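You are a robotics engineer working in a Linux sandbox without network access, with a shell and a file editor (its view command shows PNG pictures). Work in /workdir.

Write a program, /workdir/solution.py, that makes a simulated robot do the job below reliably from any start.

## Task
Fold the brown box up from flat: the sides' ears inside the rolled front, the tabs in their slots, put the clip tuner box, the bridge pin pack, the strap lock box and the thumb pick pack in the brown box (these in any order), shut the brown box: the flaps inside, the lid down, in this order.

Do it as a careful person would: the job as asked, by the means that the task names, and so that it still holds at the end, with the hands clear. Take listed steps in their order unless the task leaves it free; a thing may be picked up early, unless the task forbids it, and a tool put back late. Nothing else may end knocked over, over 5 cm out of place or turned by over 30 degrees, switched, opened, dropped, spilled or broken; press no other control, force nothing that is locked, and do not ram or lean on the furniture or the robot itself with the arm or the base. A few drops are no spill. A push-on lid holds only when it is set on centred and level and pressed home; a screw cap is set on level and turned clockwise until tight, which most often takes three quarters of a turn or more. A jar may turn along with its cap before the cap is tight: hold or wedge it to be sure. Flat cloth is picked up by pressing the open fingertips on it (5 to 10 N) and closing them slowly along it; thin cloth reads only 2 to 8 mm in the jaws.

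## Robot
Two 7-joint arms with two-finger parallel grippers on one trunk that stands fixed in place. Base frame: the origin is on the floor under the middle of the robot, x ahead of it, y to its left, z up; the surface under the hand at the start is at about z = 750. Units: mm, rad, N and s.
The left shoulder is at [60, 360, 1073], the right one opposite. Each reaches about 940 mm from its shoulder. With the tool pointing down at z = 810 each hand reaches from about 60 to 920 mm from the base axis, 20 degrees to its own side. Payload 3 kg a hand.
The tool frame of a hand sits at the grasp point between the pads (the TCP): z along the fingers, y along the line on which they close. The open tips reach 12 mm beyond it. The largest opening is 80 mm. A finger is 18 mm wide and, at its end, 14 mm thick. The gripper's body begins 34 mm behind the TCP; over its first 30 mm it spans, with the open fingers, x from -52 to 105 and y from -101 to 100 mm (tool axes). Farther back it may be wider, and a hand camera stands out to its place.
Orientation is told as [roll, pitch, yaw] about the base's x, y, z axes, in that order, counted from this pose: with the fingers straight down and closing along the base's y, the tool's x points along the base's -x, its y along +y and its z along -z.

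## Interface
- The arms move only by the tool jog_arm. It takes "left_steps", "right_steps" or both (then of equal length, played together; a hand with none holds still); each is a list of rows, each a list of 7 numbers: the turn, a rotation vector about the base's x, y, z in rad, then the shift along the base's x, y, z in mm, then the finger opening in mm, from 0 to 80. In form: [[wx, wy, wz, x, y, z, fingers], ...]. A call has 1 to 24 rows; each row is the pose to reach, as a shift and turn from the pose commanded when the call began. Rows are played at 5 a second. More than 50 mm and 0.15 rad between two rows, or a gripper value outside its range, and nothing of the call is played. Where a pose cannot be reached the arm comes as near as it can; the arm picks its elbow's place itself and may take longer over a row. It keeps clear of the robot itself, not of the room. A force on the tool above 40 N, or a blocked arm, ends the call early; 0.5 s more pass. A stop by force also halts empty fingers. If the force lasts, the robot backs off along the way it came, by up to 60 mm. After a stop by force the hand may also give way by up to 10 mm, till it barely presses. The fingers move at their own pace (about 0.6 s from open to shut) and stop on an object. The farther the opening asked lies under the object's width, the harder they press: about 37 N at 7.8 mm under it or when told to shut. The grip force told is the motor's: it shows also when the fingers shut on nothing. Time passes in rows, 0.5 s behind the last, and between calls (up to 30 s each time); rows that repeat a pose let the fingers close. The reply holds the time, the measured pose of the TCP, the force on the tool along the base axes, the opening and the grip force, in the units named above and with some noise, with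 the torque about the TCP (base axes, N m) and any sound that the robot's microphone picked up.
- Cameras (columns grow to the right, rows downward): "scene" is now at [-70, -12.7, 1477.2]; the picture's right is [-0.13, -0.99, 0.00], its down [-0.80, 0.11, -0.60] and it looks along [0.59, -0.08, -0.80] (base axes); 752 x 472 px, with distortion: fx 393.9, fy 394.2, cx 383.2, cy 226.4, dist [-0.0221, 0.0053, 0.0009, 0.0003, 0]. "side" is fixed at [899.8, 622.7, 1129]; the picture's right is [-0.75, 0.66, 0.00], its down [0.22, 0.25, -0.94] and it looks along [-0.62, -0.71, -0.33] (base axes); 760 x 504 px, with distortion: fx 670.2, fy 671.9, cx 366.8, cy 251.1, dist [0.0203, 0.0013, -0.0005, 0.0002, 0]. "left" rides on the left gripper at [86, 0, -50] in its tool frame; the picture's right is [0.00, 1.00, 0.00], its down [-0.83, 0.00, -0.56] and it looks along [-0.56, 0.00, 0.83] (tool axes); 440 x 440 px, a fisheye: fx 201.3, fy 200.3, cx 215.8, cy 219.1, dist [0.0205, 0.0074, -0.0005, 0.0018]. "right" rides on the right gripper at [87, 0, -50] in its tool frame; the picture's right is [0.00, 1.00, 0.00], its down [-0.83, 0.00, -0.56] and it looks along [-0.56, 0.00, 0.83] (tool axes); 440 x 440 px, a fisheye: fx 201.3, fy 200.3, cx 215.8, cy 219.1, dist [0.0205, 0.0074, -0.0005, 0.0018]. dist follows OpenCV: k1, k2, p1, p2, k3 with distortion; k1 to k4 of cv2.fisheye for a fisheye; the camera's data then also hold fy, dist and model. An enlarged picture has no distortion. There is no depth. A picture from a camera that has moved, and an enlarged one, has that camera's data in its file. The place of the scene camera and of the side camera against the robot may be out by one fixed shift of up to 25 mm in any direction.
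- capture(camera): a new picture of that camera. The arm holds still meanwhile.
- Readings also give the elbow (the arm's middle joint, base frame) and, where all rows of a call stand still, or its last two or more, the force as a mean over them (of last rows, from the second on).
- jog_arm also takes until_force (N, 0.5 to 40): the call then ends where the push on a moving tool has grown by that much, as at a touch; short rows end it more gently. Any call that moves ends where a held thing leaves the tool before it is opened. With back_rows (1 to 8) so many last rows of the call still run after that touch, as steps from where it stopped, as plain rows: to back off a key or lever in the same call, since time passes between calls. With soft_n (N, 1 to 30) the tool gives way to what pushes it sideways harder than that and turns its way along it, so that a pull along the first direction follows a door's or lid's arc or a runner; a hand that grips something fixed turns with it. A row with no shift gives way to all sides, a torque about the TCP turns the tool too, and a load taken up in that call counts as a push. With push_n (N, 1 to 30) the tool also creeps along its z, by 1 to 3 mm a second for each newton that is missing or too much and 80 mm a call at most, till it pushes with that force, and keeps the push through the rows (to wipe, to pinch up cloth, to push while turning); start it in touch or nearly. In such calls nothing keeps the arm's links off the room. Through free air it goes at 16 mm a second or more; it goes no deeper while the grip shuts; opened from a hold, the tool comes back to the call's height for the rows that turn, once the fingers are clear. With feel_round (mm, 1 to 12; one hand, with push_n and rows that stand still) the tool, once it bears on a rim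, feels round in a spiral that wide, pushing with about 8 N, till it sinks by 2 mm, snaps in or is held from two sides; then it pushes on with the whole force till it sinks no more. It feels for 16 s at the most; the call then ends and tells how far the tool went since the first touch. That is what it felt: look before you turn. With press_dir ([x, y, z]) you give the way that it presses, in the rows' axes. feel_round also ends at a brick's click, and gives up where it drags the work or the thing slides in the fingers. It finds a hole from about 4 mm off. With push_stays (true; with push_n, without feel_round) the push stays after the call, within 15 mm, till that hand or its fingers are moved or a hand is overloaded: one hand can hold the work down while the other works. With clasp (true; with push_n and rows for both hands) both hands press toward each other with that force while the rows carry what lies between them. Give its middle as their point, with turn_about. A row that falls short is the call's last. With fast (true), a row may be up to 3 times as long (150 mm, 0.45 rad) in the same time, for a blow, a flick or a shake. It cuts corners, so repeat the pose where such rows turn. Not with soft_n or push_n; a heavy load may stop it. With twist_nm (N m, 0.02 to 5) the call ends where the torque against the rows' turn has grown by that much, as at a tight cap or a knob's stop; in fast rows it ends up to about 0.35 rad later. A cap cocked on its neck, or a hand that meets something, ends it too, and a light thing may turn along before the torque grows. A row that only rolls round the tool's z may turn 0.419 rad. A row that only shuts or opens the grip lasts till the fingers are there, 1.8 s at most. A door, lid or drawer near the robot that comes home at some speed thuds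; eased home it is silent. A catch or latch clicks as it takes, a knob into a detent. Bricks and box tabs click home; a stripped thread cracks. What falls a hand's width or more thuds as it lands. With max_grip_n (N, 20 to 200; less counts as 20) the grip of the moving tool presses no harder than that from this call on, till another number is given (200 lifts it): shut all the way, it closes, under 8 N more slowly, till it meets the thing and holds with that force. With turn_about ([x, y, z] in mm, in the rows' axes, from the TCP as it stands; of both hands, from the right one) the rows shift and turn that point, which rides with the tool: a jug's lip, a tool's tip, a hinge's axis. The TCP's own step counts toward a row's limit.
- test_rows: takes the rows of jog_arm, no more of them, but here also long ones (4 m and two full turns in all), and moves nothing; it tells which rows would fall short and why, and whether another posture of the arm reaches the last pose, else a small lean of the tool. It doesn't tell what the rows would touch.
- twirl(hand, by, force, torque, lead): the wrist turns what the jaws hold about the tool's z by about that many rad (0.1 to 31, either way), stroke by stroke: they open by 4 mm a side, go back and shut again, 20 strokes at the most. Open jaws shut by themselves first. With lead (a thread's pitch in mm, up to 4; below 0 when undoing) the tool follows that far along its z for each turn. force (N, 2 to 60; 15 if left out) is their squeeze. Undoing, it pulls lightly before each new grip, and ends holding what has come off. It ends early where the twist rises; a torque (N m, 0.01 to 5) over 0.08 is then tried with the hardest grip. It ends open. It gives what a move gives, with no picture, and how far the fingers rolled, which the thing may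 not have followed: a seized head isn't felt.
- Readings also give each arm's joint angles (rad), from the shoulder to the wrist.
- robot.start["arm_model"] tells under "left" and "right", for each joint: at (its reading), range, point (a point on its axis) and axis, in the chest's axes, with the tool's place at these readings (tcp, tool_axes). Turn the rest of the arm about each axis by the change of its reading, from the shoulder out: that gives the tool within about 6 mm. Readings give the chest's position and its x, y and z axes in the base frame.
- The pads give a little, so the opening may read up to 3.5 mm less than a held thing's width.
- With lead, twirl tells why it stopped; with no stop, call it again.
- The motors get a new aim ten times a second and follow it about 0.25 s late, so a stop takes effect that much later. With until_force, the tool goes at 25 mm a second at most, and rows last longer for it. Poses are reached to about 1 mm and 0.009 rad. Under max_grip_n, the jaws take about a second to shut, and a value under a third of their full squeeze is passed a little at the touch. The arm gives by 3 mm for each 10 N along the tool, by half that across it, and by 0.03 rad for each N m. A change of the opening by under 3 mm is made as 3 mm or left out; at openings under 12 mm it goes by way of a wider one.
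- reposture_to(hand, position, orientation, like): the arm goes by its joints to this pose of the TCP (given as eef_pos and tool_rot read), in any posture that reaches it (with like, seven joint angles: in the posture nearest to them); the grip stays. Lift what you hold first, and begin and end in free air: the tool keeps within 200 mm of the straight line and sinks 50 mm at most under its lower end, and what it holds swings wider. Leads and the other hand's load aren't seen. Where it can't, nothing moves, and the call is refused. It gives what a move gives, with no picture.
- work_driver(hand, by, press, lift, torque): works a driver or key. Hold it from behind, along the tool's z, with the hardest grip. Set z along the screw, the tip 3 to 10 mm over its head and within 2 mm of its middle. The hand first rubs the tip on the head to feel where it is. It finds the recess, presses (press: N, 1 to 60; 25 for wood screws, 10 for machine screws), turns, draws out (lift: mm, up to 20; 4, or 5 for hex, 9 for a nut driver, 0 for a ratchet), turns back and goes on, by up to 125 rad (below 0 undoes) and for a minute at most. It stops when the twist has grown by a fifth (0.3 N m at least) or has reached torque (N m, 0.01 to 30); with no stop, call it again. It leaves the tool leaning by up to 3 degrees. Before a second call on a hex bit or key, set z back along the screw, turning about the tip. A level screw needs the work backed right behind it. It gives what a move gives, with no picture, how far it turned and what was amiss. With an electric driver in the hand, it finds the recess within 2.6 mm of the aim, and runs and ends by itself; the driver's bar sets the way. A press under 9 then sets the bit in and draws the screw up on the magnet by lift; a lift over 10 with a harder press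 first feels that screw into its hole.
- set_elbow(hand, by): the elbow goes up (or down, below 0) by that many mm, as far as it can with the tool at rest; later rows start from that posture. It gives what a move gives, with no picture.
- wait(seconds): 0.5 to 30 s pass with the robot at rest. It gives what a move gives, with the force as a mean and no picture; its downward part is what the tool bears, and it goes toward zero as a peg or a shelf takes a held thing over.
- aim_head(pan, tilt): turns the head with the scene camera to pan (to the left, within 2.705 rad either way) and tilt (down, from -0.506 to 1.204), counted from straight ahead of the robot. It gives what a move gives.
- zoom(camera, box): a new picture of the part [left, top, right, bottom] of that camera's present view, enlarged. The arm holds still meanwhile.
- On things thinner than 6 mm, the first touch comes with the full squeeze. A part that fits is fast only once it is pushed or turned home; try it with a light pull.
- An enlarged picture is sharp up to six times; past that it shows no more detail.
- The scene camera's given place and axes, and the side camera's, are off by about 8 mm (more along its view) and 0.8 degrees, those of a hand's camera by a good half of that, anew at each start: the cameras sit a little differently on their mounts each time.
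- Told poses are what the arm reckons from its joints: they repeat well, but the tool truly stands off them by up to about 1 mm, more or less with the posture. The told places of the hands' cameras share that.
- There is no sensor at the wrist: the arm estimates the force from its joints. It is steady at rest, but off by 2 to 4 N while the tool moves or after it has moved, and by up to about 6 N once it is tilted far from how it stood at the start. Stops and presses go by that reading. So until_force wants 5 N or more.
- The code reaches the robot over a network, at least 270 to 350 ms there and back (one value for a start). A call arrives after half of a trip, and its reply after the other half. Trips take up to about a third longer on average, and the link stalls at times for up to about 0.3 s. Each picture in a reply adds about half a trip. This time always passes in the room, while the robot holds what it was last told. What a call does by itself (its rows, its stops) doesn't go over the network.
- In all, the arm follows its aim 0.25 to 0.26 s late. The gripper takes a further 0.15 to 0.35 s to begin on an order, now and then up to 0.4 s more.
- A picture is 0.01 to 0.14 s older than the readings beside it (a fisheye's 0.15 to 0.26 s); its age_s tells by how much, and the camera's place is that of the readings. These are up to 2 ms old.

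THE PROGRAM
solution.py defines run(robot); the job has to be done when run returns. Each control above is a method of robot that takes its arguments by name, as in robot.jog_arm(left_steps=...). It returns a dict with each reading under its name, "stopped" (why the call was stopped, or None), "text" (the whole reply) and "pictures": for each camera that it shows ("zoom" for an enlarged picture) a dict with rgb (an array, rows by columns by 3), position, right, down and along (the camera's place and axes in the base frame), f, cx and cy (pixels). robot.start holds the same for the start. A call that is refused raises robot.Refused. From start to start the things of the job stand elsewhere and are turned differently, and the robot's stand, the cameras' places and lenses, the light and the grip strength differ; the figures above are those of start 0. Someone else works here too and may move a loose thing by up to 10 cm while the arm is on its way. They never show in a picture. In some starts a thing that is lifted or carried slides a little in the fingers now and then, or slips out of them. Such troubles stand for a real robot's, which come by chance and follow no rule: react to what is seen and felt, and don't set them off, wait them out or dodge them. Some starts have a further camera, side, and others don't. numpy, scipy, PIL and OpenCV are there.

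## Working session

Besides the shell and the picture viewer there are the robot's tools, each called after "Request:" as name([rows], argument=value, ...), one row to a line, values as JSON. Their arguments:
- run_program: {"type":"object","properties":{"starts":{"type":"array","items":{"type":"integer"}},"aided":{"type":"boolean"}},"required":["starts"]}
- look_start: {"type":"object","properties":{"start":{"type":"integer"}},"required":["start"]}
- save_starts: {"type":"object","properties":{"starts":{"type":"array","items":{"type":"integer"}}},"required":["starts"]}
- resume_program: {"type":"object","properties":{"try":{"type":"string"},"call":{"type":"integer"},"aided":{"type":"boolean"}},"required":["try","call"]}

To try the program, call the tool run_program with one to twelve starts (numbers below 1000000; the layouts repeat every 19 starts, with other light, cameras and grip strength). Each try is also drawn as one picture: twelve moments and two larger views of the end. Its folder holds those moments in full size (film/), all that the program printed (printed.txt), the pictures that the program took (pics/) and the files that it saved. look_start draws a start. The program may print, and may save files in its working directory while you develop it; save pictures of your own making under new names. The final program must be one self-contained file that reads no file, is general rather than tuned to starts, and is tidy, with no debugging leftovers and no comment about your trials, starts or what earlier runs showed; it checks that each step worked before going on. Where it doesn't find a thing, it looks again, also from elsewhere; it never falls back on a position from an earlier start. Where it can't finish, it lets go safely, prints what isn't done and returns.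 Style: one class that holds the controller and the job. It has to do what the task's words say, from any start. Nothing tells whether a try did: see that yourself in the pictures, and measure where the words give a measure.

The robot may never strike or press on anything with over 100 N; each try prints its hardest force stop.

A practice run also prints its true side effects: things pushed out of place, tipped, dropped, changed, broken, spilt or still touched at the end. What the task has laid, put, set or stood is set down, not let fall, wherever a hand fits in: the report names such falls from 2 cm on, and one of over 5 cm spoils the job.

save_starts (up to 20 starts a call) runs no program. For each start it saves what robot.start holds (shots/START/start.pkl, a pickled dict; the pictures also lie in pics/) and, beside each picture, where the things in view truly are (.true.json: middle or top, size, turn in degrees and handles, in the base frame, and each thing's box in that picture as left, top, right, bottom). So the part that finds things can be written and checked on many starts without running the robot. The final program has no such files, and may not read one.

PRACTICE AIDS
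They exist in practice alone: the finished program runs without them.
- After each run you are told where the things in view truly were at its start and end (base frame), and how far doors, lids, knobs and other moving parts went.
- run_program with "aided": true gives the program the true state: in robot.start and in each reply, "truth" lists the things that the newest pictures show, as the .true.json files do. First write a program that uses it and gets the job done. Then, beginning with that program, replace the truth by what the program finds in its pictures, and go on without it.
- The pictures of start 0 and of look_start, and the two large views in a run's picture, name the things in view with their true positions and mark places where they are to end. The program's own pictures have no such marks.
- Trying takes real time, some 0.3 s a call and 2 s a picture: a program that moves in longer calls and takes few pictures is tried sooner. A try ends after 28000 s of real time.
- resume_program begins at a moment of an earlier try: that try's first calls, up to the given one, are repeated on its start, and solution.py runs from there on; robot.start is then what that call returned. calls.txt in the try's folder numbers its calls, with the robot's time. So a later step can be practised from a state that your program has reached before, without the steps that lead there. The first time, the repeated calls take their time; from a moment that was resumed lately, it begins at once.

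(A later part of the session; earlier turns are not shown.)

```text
truly, at the end (base frame, mm): brown box middle [464.0, -118.0, 751.0], turned -1.0 degrees; clip tuner box middle [441.0, -152.0, 762.0], turned 179.0 degrees; brown box inside top [464.0, -117.0, 753.0], turned -1.0 degrees; bridge pin pack middle [501.0, -147.0, 761.0], turned -90.0 degrees; strap lock box middle [492.0, -78.0, 762.0], turned -1.0 degrees; thumb pick pack middle [432.0, -82.0, 761.0], turned -89.0 degrees; brown box wall top middle [463.0, -207.0, 802.0], turned to 88.3 degrees (shut 90.0, open 0.0); brown box right front ear middle [503.0, -207.0, 777.0], turned to 89.6 degrees (shut 90.0, open 0.0); brown box front wall middle [463.0, -210.0, 777.0], turned to 89.4 degrees (shut 90.0, open 0.0); brown box inner wall middle [463.0, -203.0, 777.0], turned to 90.8 degrees (shut 90.0, open 0.0); brown box lid flap middle [463.0, -199.0, 775.0], turned to 85.4 degrees (shut 90.0, open 0.0); brown box left front ear middle [423.0, -206.0, 777.0], turned to 89.6 degrees (shut 90.0, open 0.0); cross screwdriver middle [645.0, 270.0, 765.0], turned -97.0 degrees; brown box lid middle [465.0, -111.0, 799.0], turned to 94.3 degrees (shut 90.0, open 0.0); brown box right side middle [534.0, -120.0, 777.0], turned to 89.8 degrees (shut 90.0, open 0.0); brown box right lid wing middle [529.0, -115.0, 779.0], turned to 89.6 degrees (shut 90.0, open 0.0)
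truly, parts that move: brown box lid turns from 90 (shut) to 0 (open) degrees: 0 at the start, -2.9 to 94.3 on the way, 94.3 at the end; brown box right lid wing turns from 90 (shut) to 0 (open) degrees: -0 at the start, -0.1 to 169 on the way, 89.6 at the end; brown box lid flap turns from 90 (shut) to 0 (open) degrees: 0 at the start, -0.2 to 116.5 on the way, 85.4 at the end; brown box inner wall turns from 90 (shut) to 0 (open) degrees: -0 at the start, -0 to 109.8 on the way, 90.8 at the end; brown box wall top turns from 90 (shut) to 0 (open) degrees: -0 at the start, -0 to 97.2 on the way, 88.3 at the end; brown box left lid wing turns from 90 (shut) to 0 (open) degrees: 0 at the start, -0.1 to 166.7 on the way, 89.7 at the end; brown box right front ear turns from 90 (shut) to 0 (open) degrees: 0 at the start, -54.8 to 89.8 on the way, 89.6 at the end; brown box front wall turns from 90 (shut) to 0 (open) degrees: -0 at the start, -0.1 to 90.3 on the way, 89.4 at the end

start 110: the program ran to its end; ended at 777 s after 366 calls; force stops 1, the hardest at 43 N; side effects: none; picture: runs/103_start110/film.png
truly, at the start (base frame, mm): brown box middle [527.0, -47.0, 751.0], turned 13.0 degrees; clip tuner box middle [432.0, -263.0, 759.0], turned -83.0 degrees; brown box inside top [527.0, -46.0, 753.0], turned 13.0 degrees; bridge pin pack middle [434.0, 388.0, 758.0], turned 17.0 degrees; strap lock box middle [591.0, -343.0, 759.0], turned -127.0 degrees; thumb pick pack middle [574.0, 342.0, 758.0], turned -75.0 degrees; brown box lid flap middle [453.0, 279.0, 751.0], turned to 0.0 degrees (shut 90.0, open 0.0); brown box lid middle [477.0, 175.0, 751.0], turned to 0.0 degrees (shut 90.0, open 0.0); brown box right lid wing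 middle [558.0, 197.0, 751.0], turned to 0.0 degrees (shut 90.0, open 0.0); brown box left lid wing middle [394.0, 160.0, 751.0], turned to 0.0 degrees (shut 90.0, open 0.0); cross screwdriver middle [695.0, 270.0, 765.0], turned -97.0 degrees; brown box back wall middle [501.0, 66.0, 751.0], turned to -0.0 degrees (shut 90.0, open 0.0); brown box right back ear middle [593.0, 87.0, 751.0], turned to 0.0 degrees (shut 90.0, open 0.0); brown box inner wall middle [566.0, -216.0, 751.0], turned to 0.0 degrees (shut 90.0, open 0.0); brown box wall top middle [560.0, -189.0, 751.0], turned to -0.0 degrees (shut 90.0, open 0.0); brown box right front ear middle [645.0, -141.0, 751.0], turned to -0.0 degrees (shut 90.0, open 0.0)
truly, at the end (base frame, mm): brown box middle [461.0, -64.0, 751.0], turned 0.0 degrees; clip tuner box middle [437.0, -96.0, 762.0], turned 180.0 degrees; brown box inside top [461.0, -62.0, 753.0], turned 0.0 degrees; bridge pin pack middle [497.0, -90.0, 761.0], turned 91.0 degrees; strap lock box middle [486.0, -21.0, 762.0], turned 179.0 degrees; thumb pick pack middle [428.0, -27.0, 761.0], turned -90.0 degrees; brown box wall top middle [461.0, -152.0, 802.0], turned to 88.9 degrees (shut 90.0, open 0.0); brown box right front ear middle [501.0, -152.0, 777.0], turned to 89.6 degrees (shut 90.0, open 0.0); brown box front wall middle [461.0, -155.0, 777.0], turned to 89.4 degrees (shut 90.0, open 0.0); brown box inner wall middle [461.0, -148.0, 777.0], turned to 90.2 degrees (shut 90.0, open 0.0); brown box lid flap middle [461.0, -144.0, 775.0], turned to 86.0 degrees (shut 90.0, open 0.0); brown box left front ear middle [421.0, -152.0, 777.0], turned to 89.6 degrees (shut 90.0, open 0.0); brown box lid middle [461.0, -57.0, 798.0], turned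 to 93.9 degrees (shut 90.0, open 0.0); brown box right side middle [530.0, -64.0, 777.0], turned to 89.7 degrees (shut 90.0, open 0.0); brown box right lid wing middle [526.0, -60.0, 779.0], turned to 90.0 degrees (shut 90.0, open 0.0); cross screwdriver middle [695.0, 270.0, 765.0], turned -97.0 degrees
truly, parts that move: brown box lid flap turns from 90 (shut) to 0 (open) degrees: 0 at the start, -0.5 to 118.1 on the way, 86 at the end; brown box lid turns from 90 (shut) to 0 (open) degrees: 0 at the start, -2.9 to 93.9 on the way, 93.9 at the end; brown box right lid wing turns from 90 (shut) to 0 (open) degrees: 0 at the start, 0 to 168.4 on the way, 90 at the end; brown box left lid wing turns from 90 (shut) to 0 (open) degrees: 0 at the start, -0.3 to 164.7 on the way, 88.7 at the end; brown box back wall turns from 90 (shut) to 0 (open) degrees: -0 at the start, -0 to 90.5 on the way, 88.3 at the end; brown box right back ear turns from 90 (shut) to 0 (open) degrees: 0 at the start, -55.8 to 90.8 on the way, 90 at the end; brown box inner wall turns from 90 (shut) to 0 (open) degrees: 0 at the start, 0 to 119.6 on the way, 90.2 at the end; brown box wall top turns from 90 (shut) to 0 (open) degrees: -0 at the start, -0 to 90.3 on the way, 88.9 at the end
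Trouble while trying to roll the front in: stopped in row 11 (right hand): the force on the tool passed its limit at 43 N (the readings are from after the stop); the commanded pose is now the measured one

start 112: the program ran to its end; ended at 807 s after 379 calls; force stops 0; side effects: none; picture: runs/103_start112/film.png
truly, at the start (base frame, mm): brown box middle [345.0, 21.0, 751.0], turned -21.0 degrees; clip tuner box middle [332.0, -248.0, 759.0], turned 35.0 degrees; brown box inside top [346.0, 23.0, 753.0], turned -21.0 degrees; bridge pin pack middle [295.0, 448.0, 758.0], turned -106.0 degrees; strap lock box middle [445.0, -291.0, 759.0], turned -102.0 degrees; thumb pick pack middle [387.0, 395.0, 758.0], turned -130.0 degrees; brown box right side middle [433.0, -12.0, 751.0], turned to 0.0 degrees (shut 90.0, open 0.0); brown box right front ear middle [391.0, -122.0, 751.0], turned to 0.0 degrees (shut 90.0, open 0.0); marker pen middle [535.0, 40.0, 759.0], turned -99.0 degrees; brown box right back ear middle [474.0, 97.0, 751.0], turned to 0.0 degrees (shut 90.0, open 0.0); brown box front wall middle [304.0, -88.0, 751.0], turned to -0.0 degrees (shut 90.0, open 0.0); brown box wall top middle [294.0, -115.0, 751.0], turned to -0.0 degrees (shut 90.0, open 0.0); felt oiling block middle [612.0, 80.0, 763.0], turned 18.0 degrees; microfibre cloth middle [637.0, -202.0, 753.0], its own corners [[502.0, -90.0, 753.0], [523.0, -328.0, 754.0], [764.0, -309.0, 753.0], [743.0, -71.0, 753.0]], 100% lying open; brown box inner wall middle [284.0, -141.0, 751.0], turned to -0.0 degrees (shut 90.0, open 0.0); cross screwdriver middle [545.0, 320.0, 765.0], turned -97.0 degrees
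truly, at the end (base frame, mm): brown box middle [412.0, -52.0, 751.0], turned 0.0 degrees; clip tuner box middle [385.0, -83.0, 762.0], turned 0.0 degrees; brown box inside top [412.0, -50.0, 753.0], turned 0.0 degrees; bridge pin pack middle [446.0, -78.0, 761.0], turned -92.0 degrees; strap lock box middle [434.0, -10.0, 762.0], turned 180.0 degrees; thumb pick pack middle [380.0, -15.0, 761.0], turned -91.0 degrees; brown box wall top middle [411.0, -141.0, 802.0], turned to 87.1 degrees (shut 90.0, open 0.0); brown box right front ear middle [451.0, -141.0, 777.0], turned to 89.6 degrees (shut 90.0, open 0.0); brown box front wall middle [411.0, -144.0, 777.0], turned to 89.4 degrees (shut 90.0, open 0.0); brown box inner wall middle [411.0, -137.0, 777.0], turned to 92.1 degrees (shut 90.0, open 0.0); brown box lid flap middle [411.0, -132.0, 775.0], turned to 85.9 degrees (shut 90.0, open 0.0); cross screwdriver middle [545.0, 320.0, 765.0], turned -97.0 degrees; brown box left front ear middle [371.0, -140.0, 777.0], turned to 89.6 degrees (shut 90.0, open 0.0); brown box lid middle [412.0, -45.0, 799.0], turned to 93.9 degrees (shut 90.0, open 0.0); brown box right side middle [481.0, -53.0, 777.0], turned to 89.8 degrees (shut 90.0, open 0.0); largest hex key middle [627.0, 330.0, 765.0], turned to -0.0 degrees (shut 0.0, open 180.0)
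truly, parts that move: brown box right side turns from 90 (shut) to 0 (open) degrees: 0 at the start, 0 to 155.4 on the way, 89.8 at the end; brown box right front ear turns from 90 (shut) to 0 (open) degrees: 0 at the start, -60.1 to 90 on the way, 89.6 at the end; brown box right back ear turns from 90 (shut) to 0 (open) degrees: 0 at the start, -56 to 92.4 on the way, 90.2 at the end; brown box front wall turns from 90 (shut) to 0 (open) degrees: -0 at the start, -0 to 90.4 on the way, 89.4 at the end; brown box wall top turns from 90 (shut) to 0 (open) degrees: -0 at the start, -0 to 97.5 on the way, 87.1 at the end; brown box inner wall turns from 90 (shut) to 0 (open) degrees: -0 at the start, -0 to 106.2 on the way, 92.1 at the end; brown box lid flap turns from 90 (shut) to 0 (open) degrees: 0 at the start, -0.8 to 119.1 on the way, 85.9 at the end; brown box left lid wing turns from 90 (shut) to 0 (open) degrees: 0 at the start, -0.1 to 162.7 on the way, 88.4 at the end

start 113: the program ran to its end; ended at 939 s after 464 calls; force stops 1, the hardest at 40 N; side effects: none; picture: runs/103_start113/film.png
truly, at the start (base frame, mm): brown box middle [390.0, -227.0, 751.0], turned -6.0 degrees; clip tuner box middle [344.0, -484.0, 759.0], turned -90.0 degrees; brown box inside top [391.0, -225.0, 753.0], turned -6.0 degrees; bridge pin pack middle [355.0, 253.0, 758.0], turned -90.0 degrees; strap lock box middle [512.0, -483.0, 759.0], turned -106.0 degrees; thumb pick pack middle [509.0, 228.0, 758.0], turned -118.0 degrees; felt polishing block middle [680.0, -30.0, 763.0], turned -18.0 degrees; largest hex key middle [676.0, 131.0, 765.0], turned to -0.0 degrees (shut 0.0, open 180.0); second hex key middle [682.0, 136.0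, 765.0], turned to -0.0 degrees (shut 0.0, open 180.0); cross screwdriver middle [595.0, 120.0, 765.0], turned -97.0 degrees; third hex key middle [687.0, 142.0, 765.0], turned to -0.0 degrees (shut 0.0, open 180.0); folding hex key set middle [685.0, 130.0, 761.0], turned -78.0 degrees; smallest hex key middle [691.0, 148.0, 765.0], turned to -0.0 degrees (shut 0.0, open 180.0); felt oiling block middle [662.0, -120.0, 763.0], turned 18.0 degrees; brown box inner wall middle [373.0, -399.0, 751.0], turned to 0.0 degrees (shut 90.0, open 0.0); brown box wall top middle [376.0, -371.0, 751.0], turned to -0.0 degrees (shut 90.0, open 0.0)
truly, at the end (base frame, mm): brown box middle [439.0, -105.0, 751.0], turned -1.0 degrees; clip tuner box middle [414.0, -138.0, 762.0], turned 179.0 degrees; brown box inside top [439.0, -104.0, 753.0], turned -1.0 degrees; bridge pin pack middle [479.0, -135.0, 761.0], turned -90.0 degrees; strap lock box middle [465.0, -67.0, 762.0], turned 179.0 degrees; thumb pick pack middle [409.0, -70.0, 761.0], turned -90.0 degrees; brown box wall top middle [437.0, -194.0, 802.0], turned to 88.2 degrees (shut 90.0, open 0.0); brown box right front ear middle [477.0, -194.0, 776.0], turned to 89.6 degrees (shut 90.0, open 0.0); brown box front wall middle [437.0, -197.0, 777.0], turned to 89.4 degrees (shut 90.0, open 0.0); brown box inner wall middle [438.0, -190.0, 777.0], turned to 91.0 degrees (shut 90.0, open 0.0); brown box lid flap middle [438.0, -186.0, 775.0], turned to 86.0 degrees (shut 90.0, open 0.0); brown box left front ear middle [398.0, -193.0, 777.0], turned to 89.6 degrees (shut 90.0, open 0.0); brown box lid middle [439.0, -99.0, 799.0], turned to 93.9 degrees (shut 90.0, open 0.0); guitar pick middle [621.0, 339.0, 752.0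], turned -59.0 degrees; brown box right side middle [508.0, -107.0, 777.0], turned to 90.1 degrees (shut 90.0, open 0.0); marker pen middle [586.0, -160.0, 759.0], turned -97.0 degrees
truly, parts that move: largest hex key turns from 0 (shut) to 180 (open) degrees: -0 at the start, -0 to -0 on the way, -0 at the end; second hex key turns from 0 (shut) to 180 (open) degrees: -0 at the start, -0 to -0 on the way, -0 at the end; third hex key turns from 0 (shut) to 180 (open) degrees: -0 at the start, -0 to -0 on the way, -0 at the end; smallest hex key turns from 0 (shut) to 180 (open) degrees: -0 at the start, -0 to -0 on the way, -0 at the end; brown box inner wall turns from 90 (shut) to 0 (open) degrees: 0 at the start, 0 to 108.5 on the way, 91 at the end; brown box wall top turns from 90 (shut) to 0 (open) degrees: -0 at the start, -0.1 to 96.6 on the way, 88.2 at the end; brown box front wall turns from 90 (shut) to 0 (open) degrees: -0 at the start, -0 to 90.5 on the way, 89.4 at the end; brown box lid turns from 90 (shut) to 0 (open) degrees: 0 at the start, -0.1 to 93.9 on the way, 93.9 at the end
Trouble while trying to clear the way: the thumb pick pack is not between the fingers
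Trouble while trying to bring the blank to the bench's edge: stopped in row 7 (right hand): the force on the tool passed its limit at 40 N (the readings are from after the stop); the commanded pose is now the measured one
Trouble while trying to fold the far wing: out of reach of the right hand
Trouble while trying to fold the far wing: out of reach of the right hand
Trouble while trying to pack the bridge pin pack: a finger came down on something
Trouble while trying to pack the bridge pin pack: a finger came down on something
Trouble while trying to pack the bridge pin pack: a finger came down on something
Trouble while trying to pack the bridge pin pack: a finger came down on something
```

```bash
cd /workdir/fin && cat geo.py see.py
```

```text
"""Folds a mailer box up from flat, packs four small goods into it and shuts it.

Box frame: origin under the middle of the box's floor, +y toward the lid, +x away from
the robot ("far"), z up from the bench.  Lengths are in mm, angles in degrees.
A pose is (position of the TCP, tool axes, finger opening).
"""
from contextlib import suppress
from functools import partial
from itertools import product

import cv2
import numpy as np
from scipy.spatial.transform import Rotation

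LEFT, RIGHT = HANDS = ('left', 'right')
FAR, BACK, NEAR, FRONT = 0, 90, 180, -90        # bearings in the box frame
DOWN = np.diag([-1., 1., -1.])                  # tool axes with the fingers straight down
UP = np.array([0., 0., 1.])

# The blank: hinge lines, panel depths and half the thickness of the board.
SIDE_X, WING_X, EAR_Y = 68.6, 64.5, 88.2
FRONT_Y, TOP_Y, INNER_Y, BACK_Y, LID_Y, FLAP_Y = -91.7, -141.6, -148.5, 91.7, 141.6, 314.5
SIDE_D, WING_D, HALF = 49.4, 40.5, 1.4

BENCH_Z = 750
SHOULDER = {LEFT: (60, 360), RIGHT: (60, -360)}
NEAREST = {LEFT: 345, RIGHT: 320}                  # how near to its shoulder an upright hand can work
# Joint angles with both elbows swung to the left, so that the wrists can lean every way.
POSTURE = {LEFT: [-1.82, 1.05, 1.79, 2.63, -1.12, 1.22, -.77], RIGHT: [-1, -.8, 1.36, 2.58, .96, 1.04, -1.9]}
ELBOW_OUT = [1.9, -.9, -1.5, 2.45, -1, 1.07, -.6]  # the right arm, swung away from the lid and the left arm
CARRY_Z = {LEFT: 90, RIGHT: 61}                    # the left hand carries over the lid's raised flap

# Where a hand's shut fingertips can stand against the far outline of the flat blank.
CONTACTS = {LEFT: ((71.3, 336), (120.7, 280), (120.7, 235), (120.7, 192), (131.8, 120)),
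            RIGHT: ((80.8, -162), (131.8, -115), (133.3, -70), (133.3, -30), (133.3, 10))}

# name: (length, width, height), colour against white, size along y in the box, place in the box
GOODS = {
    'clip tuner box': ((62, 45, 18), (-.24, -.31), 45, (-22.5, -31.5)),
    'bridge pin pack': ((55, 36, 16), (0, .02), 55, (35.5, -26.5)),
    'thumb pick pack': ((50, 40, 17), (-.22, .12), 50, (-33, 36.5)),
    'strap lock box': ((56, 42, 18), (.48, .02), 42, (25, 42)),
}

# Colours as log ratios (red/green, green/blue), and how far each camera may sit off its told place.
WOOD, GLARE_FROM_WOOD, CARD_FROM_WOOD, WHITE_FROM_CARD = (.46, .31), (-.15, -.17), (-.28, -.02), (-.15, -.26)
CAMERA_ERROR = {'scene': np.array([16, 16, 18, .8, .8, .8]),
                LEFT: np.array([4, 4, 7, .5, .5, .5]), RIGHT: np.array([4, 4, 7, .5, .5, .5])}


def mirrored(half):
    return half + [(-x, y) for x, y in half[::-1]]


# name: (parent, point on the hinge, hinge axis, outline when flat)
PANELS = {
    'floor': (None, (0, 0), (1, 0), mirrored([(SIDE_X, FRONT_Y), (SIDE_X, BACK_Y)])),
    'front': ('floor', (0, FRONT_Y), (-1, 0), mirrored([(69, TOP_Y), (69, FRONT_Y)])),
    'top': ('front', (0, TOP_Y), (-1, 0), mirrored([(67, INNER_Y), (67, TOP_Y)])),
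    'inner': ('top', (0, INNER_Y), (-1, 0), mirrored(
        [(20, -197), (22, -200.5), (53, -200.5), (55, -197), (63, -197), (66, INNER_Y)])),
    'back': ('floor', (0, BACK_Y), (1, 0), mirrored([(68, BACK_Y), (68, LID_Y)])),
    'lid': ('back', (0, LID_Y), (1, 0), mirrored([(WING_X, LID_Y), (WING_X, FLAP_Y)])),
    'flap': ('lid', (0, FLAP_Y), (1, 0), mirrored([(59, FLAP_Y), (47.5, 356)])),
}
for name, g in (('far', 1), ('near', -1)):
    PANELS[name + ' side'] = ('floor', (g * SIDE_X, 0), (0, -g), [
        (g * x, y) for x, y in ((SIDE_X, -88), (118, -88), (118, 88), (SIDE_X, 88))])
    PANELS[name + ' wing'] = ('lid', (g * WING_X, 0), (0, -g), [
        (g * x, y) for x, y in ((WING_X, 147.6), (73, 149.6), (82, 155.6), (89.6, 164.2), (98, 178),
                                (105.4, 193.6), (105.4, 291.2), (WING_X, 307.8))])
    for end, f, tip in ((' front ear', -1, 149), (' back ear', 1, 145.5)):
        PANELS[name + end] = (name + ' side', (0, f * EAR_Y), (f, 0), [
            (g * x, f * y) for x, y in ((71.5, EAR_Y), (116.5, EAR_Y), (116.5, tip - 20),
                                        (106.5, tip), (71.5, tip))])

ROLLED = dict.fromkeys(('front', 'top', 'inner', 'near side', 'far side', 'near front ear', 'far front ear'), 90)
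SPRUNG = {'front': 52, 'top': 52, 'inner': 64}   # the rolled front while it is not latched
SHUT = {'back': 90, 'lid': 91, 'flap': 89}


def vec(*values):
    return np.array(values, float)


def cos_sin(angle):
    return np.cos(np.radians(angle)), np.sin(np.radians(angle))


def rot(rotvec):
    return cv2.Rodrigues(np.asarray(rotvec, float))[0]


def rotvec(matrix):
    return Rotation.from_matrix(matrix).as_rotvec()


def rx(angle):
    return rot((np.radians(angle), 0, 0))


def ry(angle):
    return rot((0, np.radians(angle), 0))


def rz(angle):
    return rot((0, 0, np.radians(angle)))


# ---------------------------------------------------------------- the model of the box

def border(outline, step):
    """Points along an outline, each with the direction of its edge and the panel's normal."""
    corners = np.array([(x, y, HALF) for x, y in outline])
    rows = []
    for a, b in zip(corners, np.roll(corners, -1, 0)):
        length = np.linalg.norm(b - a)
        count = max(1, round(length / step))
        rows += [(a + (b - a) * (i + .5) / count, (b - a) / length, UP) for i in range(count)]
    return np.array(rows)


def polygon(outline):
    """An outline with extra corners, so that it bends with a fisheye's picture."""
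    corners = np.array([(x, y, HALF) for x, y in outline])
    return np.concatenate([np.linspace(a, b, 1 + int(np.linalg.norm(b - a) / 25), endpoint=False)
                           for a, b in zip(corners, np.roll(corners, -1, 0))])


BORDERS = {name: border(panel[3], 6) for name, panel in PANELS.items()}
POLYGONS = {name: polygon(panel[3]) for name, panel in PANELS.items()}


def panel_frames(box):
    """For each panel the turn and shift that take it from flat to its place in the base frame.

    A box is a dict of x, y, yaw and the angles of the panels that are folded.
    """
    frames = {None: (rz(box['yaw']), vec(box['x'], box['y'], BENCH_Z))}
    for name, (parent, point, axis, _) in PANELS.items():
        turn = rot(np.radians(box.get(name, 0)) * vec(*axis, 0))
        axes, shift = frames[parent]
        point = vec(*point, HALF)
        frames[name] = axes @ turn, shift + axes @ (point - turn @ point)
    return frames


def box_borders(box):
    """Places, edge directions and normals of the border points of all panels."""
    frames = panel_frames(box)
    rows = np.concatenate([points @ frames[name][0].T + (frames[name][1], (0, 0, 0), (0, 0, 0))
                           for name, points in BORDERS.items()])
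    return np.moveaxis(rows, 1, 0)


def box_polygons(box):
    frames = panel_frames(box)
    return [points @ frames[name][0].T + frames[name][1] for name, points in POLYGONS.items()]


def to_base(frame, points):
    return np.asarray(points, float) @ rz(frame['yaw']).T + (frame['x'], frame['y'], BENCH_Z)


def to_frame(frame, points):
    return (np.asarray(points, float) - (frame['x'], frame['y'], BENCH_Z)) @ rz(frame['yaw'])


def rectangle(x0, x1, y0, y1, z=0):
    return vec((x0, y0, z), (x1, y0, z), (x1, y1, z), (x0, y1, z))


def good_corners(name, place, z=0):
    length, width, _ = GOODS[name][0]
    return to_base(place, rectangle(-length / 2, length / 2, -width / 2, width / 2, z))


# ---------------------------------------------------------------- pictures

def project(view, points):
    """Pixels at which a picture shows points of the base frame."""
    x, y, z = np.moveaxis((points - view['position']) @ view['axes'], -1, 0)
    if view.get('model') == 'fisheye':
        r = np.hypot(x, y) + 1e-9
        t = np.arctan2(r, z)
        k = t * np.polyval([*view['dist'][::-1], 1], t * t) / r
        u, v = x * k, y * k
    else:
        u, v = x / np.maximum(z, 1), y / np.maximum(z, 1)
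        if view.get('model') == 'radial':
            k1, k2, p1, p2, k3 = view['dist']
            r2 = np.minimum(u * u + v * v, 4)
            k = 1 + r2 * (k1 + r2 * (k2 + r2 * k3))
            u, v = (u * k + 2 * p1 * u * v + p2 * (r2 + 2 * u * u),
                    v * k + p1 * (r2 + 2 * v * v) + 2 * p2 * u * v)
    return np.stack([view['cx'] + view['f'] * u, view['cy'] + view.get('fy', view['f']) * v], -1)


def sample(image, pixels):
    values = cv2.remap(image, pixels.reshape(len(pixels), -1, 2).astype(np.float32), None, cv2.INTER_LINEAR)
    return values.reshape(pixels.shape[:-1] + image.shape[2:])


def paint(shape, polygons):
    mask = np.zeros(shape[:2], np.uint8)
    for corners in polygons:
        cv2.fillPoly(mask, [np.clip(corners * 16, -1e5, 1e5).round().astype(np.int32)], 1, shift=4)
    return mask.astype(np.float32)


def chroma(rgb):
    """Log ratios red/green and green/blue, which shade leaves nearly unchanged."""
    logs = np.log(rgb + 3)
    return logs[..., :2] - logs[..., 1:]


def likeness(colours, colour, limit=.25):
    return np.clip(1.2 * (1 - np.linalg.norm(colours - colour, axis=-1) / limit), 0, 1).astype(np.float32)


def commonest(colours, guess, radius):
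    """The middle of the cluster of colours next to the guess."""
    for limit in (radius, radius * .7, radius * .5):
        near = colours[np.linalg.norm(colours - guess, axis=1) < limit]
        if len(near) > 100:
            guess = np.median(near, 0)
    return vec(*guess)


def make_view(camera, picture, card=None):
    """A picture with its camera, and maps of where it shows board, bench or something else."""
    view = {key: picture[key] for key in ('f', 'fy', 'cx', 'cy', 'model', 'dist') if key in picture}
    rgb = cv2.GaussianBlur(picture['rgb'].astype(np.float32), (0, 0), .7)
    rows, columns = np.indices(rgb.shape[:2])
    seen = np.ones(rgb.shape[:2], bool)
    if camera in HANDS:
        seen = ((np.hypot(columns - view['cx'], rows - view['cy']) < .475 * len(rgb))
                & (rows < view['cy'] + .65 * view['f']))
    colours, lit = chroma(rgb), seen & (rgb.max(2) > 30)
    some = colours[::2, ::2][lit[::2, ::2]]
    if card is None:
        card = commonest(some, commonest(some, WOOD, .2) + CARD_FROM_WOOD, .09)
    wood = card - CARD_FROM_WOOD
    tones = np.vstack([np.linspace(card, wood, 6), np.linspace(wood + (.05, 0), wood + GLARE_FROM_WOOD, 5)])
    gaps = np.array([np.hypot(*np.moveaxis(colours - tone, -1, 0)) for tone in tones])
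    other = np.clip(gaps.min(0) / .12 - .75, 0, 1)
    view.update(camera=camera, position=vec(*picture['position']), rgb=rgb, colour=card,
                axes=np.array([picture['right'], picture['down'], picture['along']], float).T,
                card=likeness(colours, card) * lit, wood=((1 - other) * (gaps.argmin(0) > 2) * lit).astype(np.float32),
                other=(other * seen).astype(np.float32), seen=seen.astype(np.float32))
    view['light'] = np.average(rgb.mean(2), weights=view['wood'] + 1e-6)
    view['cloth'] = ((colours[..., 1] > card[1] + .5) & lit).astype(np.float32)
    return view


def corrected(view, error):
    """The view with its camera shifted and turned in its own axes."""
    return {**view, 'position': view['position'] + view['axes'] @ error[:3],
            'axes': view['axes'] @ rot(np.radians(error[3:]))}


def board_map(view):
    """Positive where a view shows board, negative where it surely does not."""
    return np.where(view['card'] > .5, view['card'], -view['wood'] - view['other'] / 4)


def grid(frame, xs, ys, z=0):
    """Points of a level plane in the base frame; rows go along the frame's y, columns along its x."""
    x, y = np.meshgrid(xs, ys)
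    return to_base(frame, np.stack([x, y, np.full(x.shape, z)], -1))


def box_mask(view, box):
    return paint(view['seen'].shape, [project(view, points) for points in box_polygons(box)])


def search_box(views, box, reach, turn, step=5):
    """The place, within reach and turn of the given one, at which the box covers most board."""
    ticks = np.arange(-reach - 380, reach + 381, step)
    ground = grid(box, ticks, ticks)
    best = -np.inf, box
    maps = [sample(board_map(view), project(view, ground)) for view in views]
    for yaw in np.arange(-turn, turn + 1, 3):
        score = 0
        for view, board in zip(views, maps):
            shadows = [points + (points - view['position']) * ((points[:, 2:] - BENCH_Z) / (view['position'][2] - points[:, 2:]))
                       for points in box_polygons({**box, 'yaw': box['yaw'] + yaw})]
            size = 2 * (380 // step) + 1
            shape = paint((size, size), [to_frame(box, points)[:, :2] / step + size // 2 for points in shadows])
            score = score + cv2.matchTemplate(board, 2 * shape - cv2.dilate(shape, np.ones((7, 7))), cv2.TM_CCORR)
        _, top, _, (column, row) = cv2.minMaxLoc(score)
        if top > best[0]:
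            x, y, _ = to_base(box, (column * step - reach, row * step - reach, 0))
            best = top, {**box, 'x': x, 'y': y, 'yaw': box['yaw'] + yaw}
    return best[1]


def likeliest(views, box, changes):
    """The box with that change by which it covers most board and least bench; earlier ones go first."""
    maps = [board_map(view) for view in views]
    scores = [sum(np.sum(box_mask(view, {**box, **change}) * board) for view, board in zip(views, maps)) - 3 * i
              for i, change in enumerate(changes)]
    return {**box, **changes[np.argmax(scores)]}


def match_edges(view, box, reach):
    """Pairs the box's outline with edges between board and bench within reach mm of it."""
    place, along, normal = box_borders(box)
    mask, pixels = box_mask(view, box), project(view, place)
    tangent = project(view, place + along) - pixels
    across = tangent[:, ::-1] * (1, -1) / (np.linalg.norm(tangent, axis=1, keepdims=True) + 1e-9)
    ahead, behind = sample(mask, pixels + 2.5 * across), sample(mask, pixels - 2.5 * across)
    across *= np.where(ahead < behind, 1, -1)[:, None]
    face = HALF * np.sign(np.sum((project(view, place + normal) - pixels) * across, 1, keepdims=True))
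    pixels = project(view, place + face * normal)
    span = np.clip(reach * view['f'] / np.linalg.norm(place - view['position'], axis=1), 1.5, 25)[:, None]
    steps = np.arange(-np.ceil(span.max()) - 3, np.ceil(span.max()) + 3.1, .5)
    lines = pixels[:, None] + steps[:, None] * across[:, None]
    drop = cv2.filter2D(sample(view['card'], lines), -1, vec(.5, 1, 1, 1, .5, 0, -.5, -1, -1, -1, -.5)[None] / 4)
    best = np.argmax(drop * (1 - .3 * np.abs(steps) / span) * (np.abs(steps) <= span), 1)
    low, peak, high = (drop[np.arange(len(best)), np.clip(best + k, 0, len(steps) - 1)] for k in (-1, 0, 1))
    offset = steps[best] + np.clip(.25 * (high - low) / np.maximum(2 * peak - low - high, 1e-3), -.5, .5)
    edges = pixels + offset[:, None] * across
    outline = (np.minimum(ahead, behind) < .05) & (np.maximum(ahead, behind) > .9)
    plain = np.minimum(*[sample(view['card'] + view['wood'], pixels + k * across) for k in (3, -3)]) > .6
    found = np.flatnonzero(outline & (peak > .3) & (sample(view['wood'], edges + 3 * across) > .6))
    return found, face[found], edges[found], across[found], np.sum(outline & plain)


def fit_box(views, box, names, cameras=(), reaches=(14, 9, 6, 4, 3, 3)):
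    """Fits the named values of the box, and corrections of the named cameras, to the views.

    Gives the box, the corrections and the share of the visible outline that agrees.
    """
    def unpack(values):
        errors = dict(zip(cameras, values[len(names):].reshape(-1, 6)))
        return ({**box, **dict(zip(names, values))}, errors,
                [corrected(view, errors.get(view['camera'], np.zeros(6))) for view in views])

    def misses(values):
        guess, _, seen = unpack(values)
        place, _, normal = box_borders(guess)
        return np.concatenate([np.sum((project(view, place[i] + face * normal[i]) - edges) * across, 1)
                               for view, (i, face, edges, across, _) in zip(seen, matches)])

    start = values = np.concatenate([[box.get(name, 0) for name in names], np.zeros(6 * len(cameras))])
    prior = np.concatenate([np.full(len(names), 15), *[CAMERA_ERROR[name] for name in cameras]]) ** -2.
    for reach in reaches:
        guess, _, seen = unpack(values)
        matches = [match_edges(view, guess, reach) for view in seen]
        miss, step = misses(values), np.zeros(len(values))
        slopes = np.array([misses(values + unit / 10) - miss for unit in np.eye(len(values))]).T * 10
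        for scale in (reach / 2, reach / 3, reach / 4, reach / 4):
            weighted = slopes.T / (2 + 2 * ((miss + slopes @ step) / scale) ** 2) ** 2
            step = -np.linalg.solve(weighted @ slopes + np.diag(prior), weighted @ miss + prior * (values - start))
        values = values + step
    agreeing = np.sum(np.abs(miss + slopes @ step) < 1.5)
    return *unpack(values)[:2], agreeing / max(60, sum(match[4] for match in matches))


def refit_box(views, known, expected):
    """The box after a step that should have folded panels to the expected angles, and the share of it that agrees."""
    fits = []
    for reach, guess in product((0, 130, 300), (expected, {})):
        box = {**known, **guess}
        if reach:
            box = search_box(views, box, reach, 30)
        box = fit_box(views, box, ['x', 'y', 'yaw'], reaches=(20, 12, 8, 5))[0]
        box = likeliest(views, box, [{name: k * angle + (1 - k) * known.get(name, 0) for name, angle in expected.items()}
                                     for k in arc(1, 0, .1)])
        for name, angle in expected.items():
            angles = sorted(arc(angle, min(0, known.get(name, 0)), 6), key=lambda a: abs(a - box[name]))
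            box = likeliest(views, box, [{name: a} for a in angles])
        fits.append(fit_box(views, box, ['x', 'y', 'yaw', *expected], reaches=(8, 5, 3, 3))[::2])
        if fits[-1][1] > .72:
            break
    return max(fits, key=lambda fit: fit[1])


def find_edge(views, box):
    """The bench's front edge: a frame on it, beside the box, with x pointing into the bench."""
    def scan(frame, yaws, xs):
        found = []
        for yaw in yaws:
            turned = {**frame, 'yaw': frame['yaw'] + yaw}
            points, rise = grid(turned, xs, np.arange(-280, 600, 8)), 0
            for view in views:
                pixels = project(view, points)
                wood, known = sample(view['wood'], pixels), sample(view['seen'] - view['card'], pixels) > .5
                gap = round(3 / (xs[1] - xs[0])) + 1
                rise = rise + np.sum((wood[:, gap:] - wood[:, :-gap]) * known[:, gap:] * known[:, :-gap], 0)
            rise = np.convolve(rise, (1, 1, 1), 'same')
            x, y, _ = to_base(turned, ((xs[rise.argmax()] + xs[rise.argmax() + gap]) / 2, 0, 0))
            found.append((rise.max(), {**turned, 'x': x, 'y': y}))
        return max(found, key=lambda pair: pair[0])

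    _, edge = scan(box, np.arange(-45, 46), np.arange(-400, 40, 4))
    return scan(edge, np.arange(-1.5, 1.6, .25), np.arange(-14, 15))


def room_behind(box, points):
    """How far the lid's end of the flat blank can advance before it is under each point; below 0 where it is already."""
    x, y, _ = to_frame(box, points).T
    return y - np.interp(abs(x), (47, 59, 64, 107, 108), (360, 319, 312, 296, -1e3))


def lying_on(views, box):
    """Points at which all views show a thing other than cloth on the far half of the blank's lid."""
    points = grid(box, np.arange(0, 108, 2), np.arange(180, 360, 2), 3)
    points = points[np.min([sample(view['other'] - view['cloth'], project(view, points)) for view in views], 0) > .5]
    return points[room_behind(box, points) < 0]


def off_colour(tints, name, palest, deepest):
    """How far colours against white are from the shades of one of the goods."""
    colour = vec(*GOODS[name][1])
    return np.linalg.norm(tints - np.clip(tints @ colour / (colour @ colour), palest, deepest)[..., None] * colour, axis=-1)


def find_good(view, name, around, reach, step=2.5, turns=range(0, 180, 6)):
    """The best match for one of the goods lying within reach of a point: its score and its place."""
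    height = GOODS[name][0][2]
    frame, half = {'x': around[0], 'y': around[1], 'yaw': 0}, round(62 / step)
    ticks = np.arange(-half - round(reach / step), half + round(reach / step) + 1) * step
    pixels = project(view, grid(frame, ticks, ticks, height))
    other, seen, rgb = (sample(view[key], pixels) for key in ('other', 'seen', 'rgb'))
    white = view['colour'] + WHITE_FROM_CARD
    other = other * np.clip(2 - off_colour(chroma(rgb) - white, name, 0, 4) / .25, 0, 1).astype(np.float32)
    other = cv2.morphologyEx(other, cv2.MORPH_CLOSE, np.ones((round(6 / step) | 1,) * 2))
    mean = cv2.blur(rgb, (round(30 / step) | 1,) * 2)[half:-half, half:-half]
    off = {key: off_colour(chroma(mean) - white, key, .55, 1.2) for key in GOODS}
    doubt = (3 * np.maximum(off[name] - .12, 0) + 5 * (off[name] - np.min([*off.values()], 0))
             + np.maximum(1.25 - mean.mean(2) / view['light'], 0))
    sight = view['position'] - to_base(frame, (0, 0, 0))
    foot = np.clip(sight[:2] * height / sight[2], -18, 18)
    best = -np.inf, None
    for yaw in turns:
        top = (good_corners(name, {'x': 0, 'y': 0, 'yaw': yaw})[:, :2]).astype(np.float32)
        hull = cv2.convexHull(np.vstack([top, top + foot.astype(np.float32)]))[:, 0]
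        shape = cv2.resize(paint((8 * half + 4,) * 2, [hull * 4 / step + 4 * half + 1.5]), None, fx=.25, fy=.25,
                           interpolation=cv2.INTER_AREA)
        ring = cv2.dilate(shape, np.ones((2 * round(7 / step) + 1,) * 2)) - shape
        rim = shape - cv2.erode(shape, np.ones((2 * round(7 / step) + 1,) * 2))
        kernel = (rim / rim.sum() + shape / shape.sum()) / 2 - ring / ring.sum()
        _, score, _, (column, row) = cv2.minMaxLoc(cv2.matchTemplate(other + (1 - seen) / 2, kernel, cv2.TM_CCORR) - doubt)
        if score > best[0]:
            best = score, {'x': around[0] + ticks[half + column], 'y': around[1] + ticks[half + row], 'yaw': yaw}
    if step > 1:
        return find_good(view, name, (best[1]['x'], best[1]['y']), 14, 1, best[1]['yaw'] + np.arange(-12, 13, 1.5))
    return best
```

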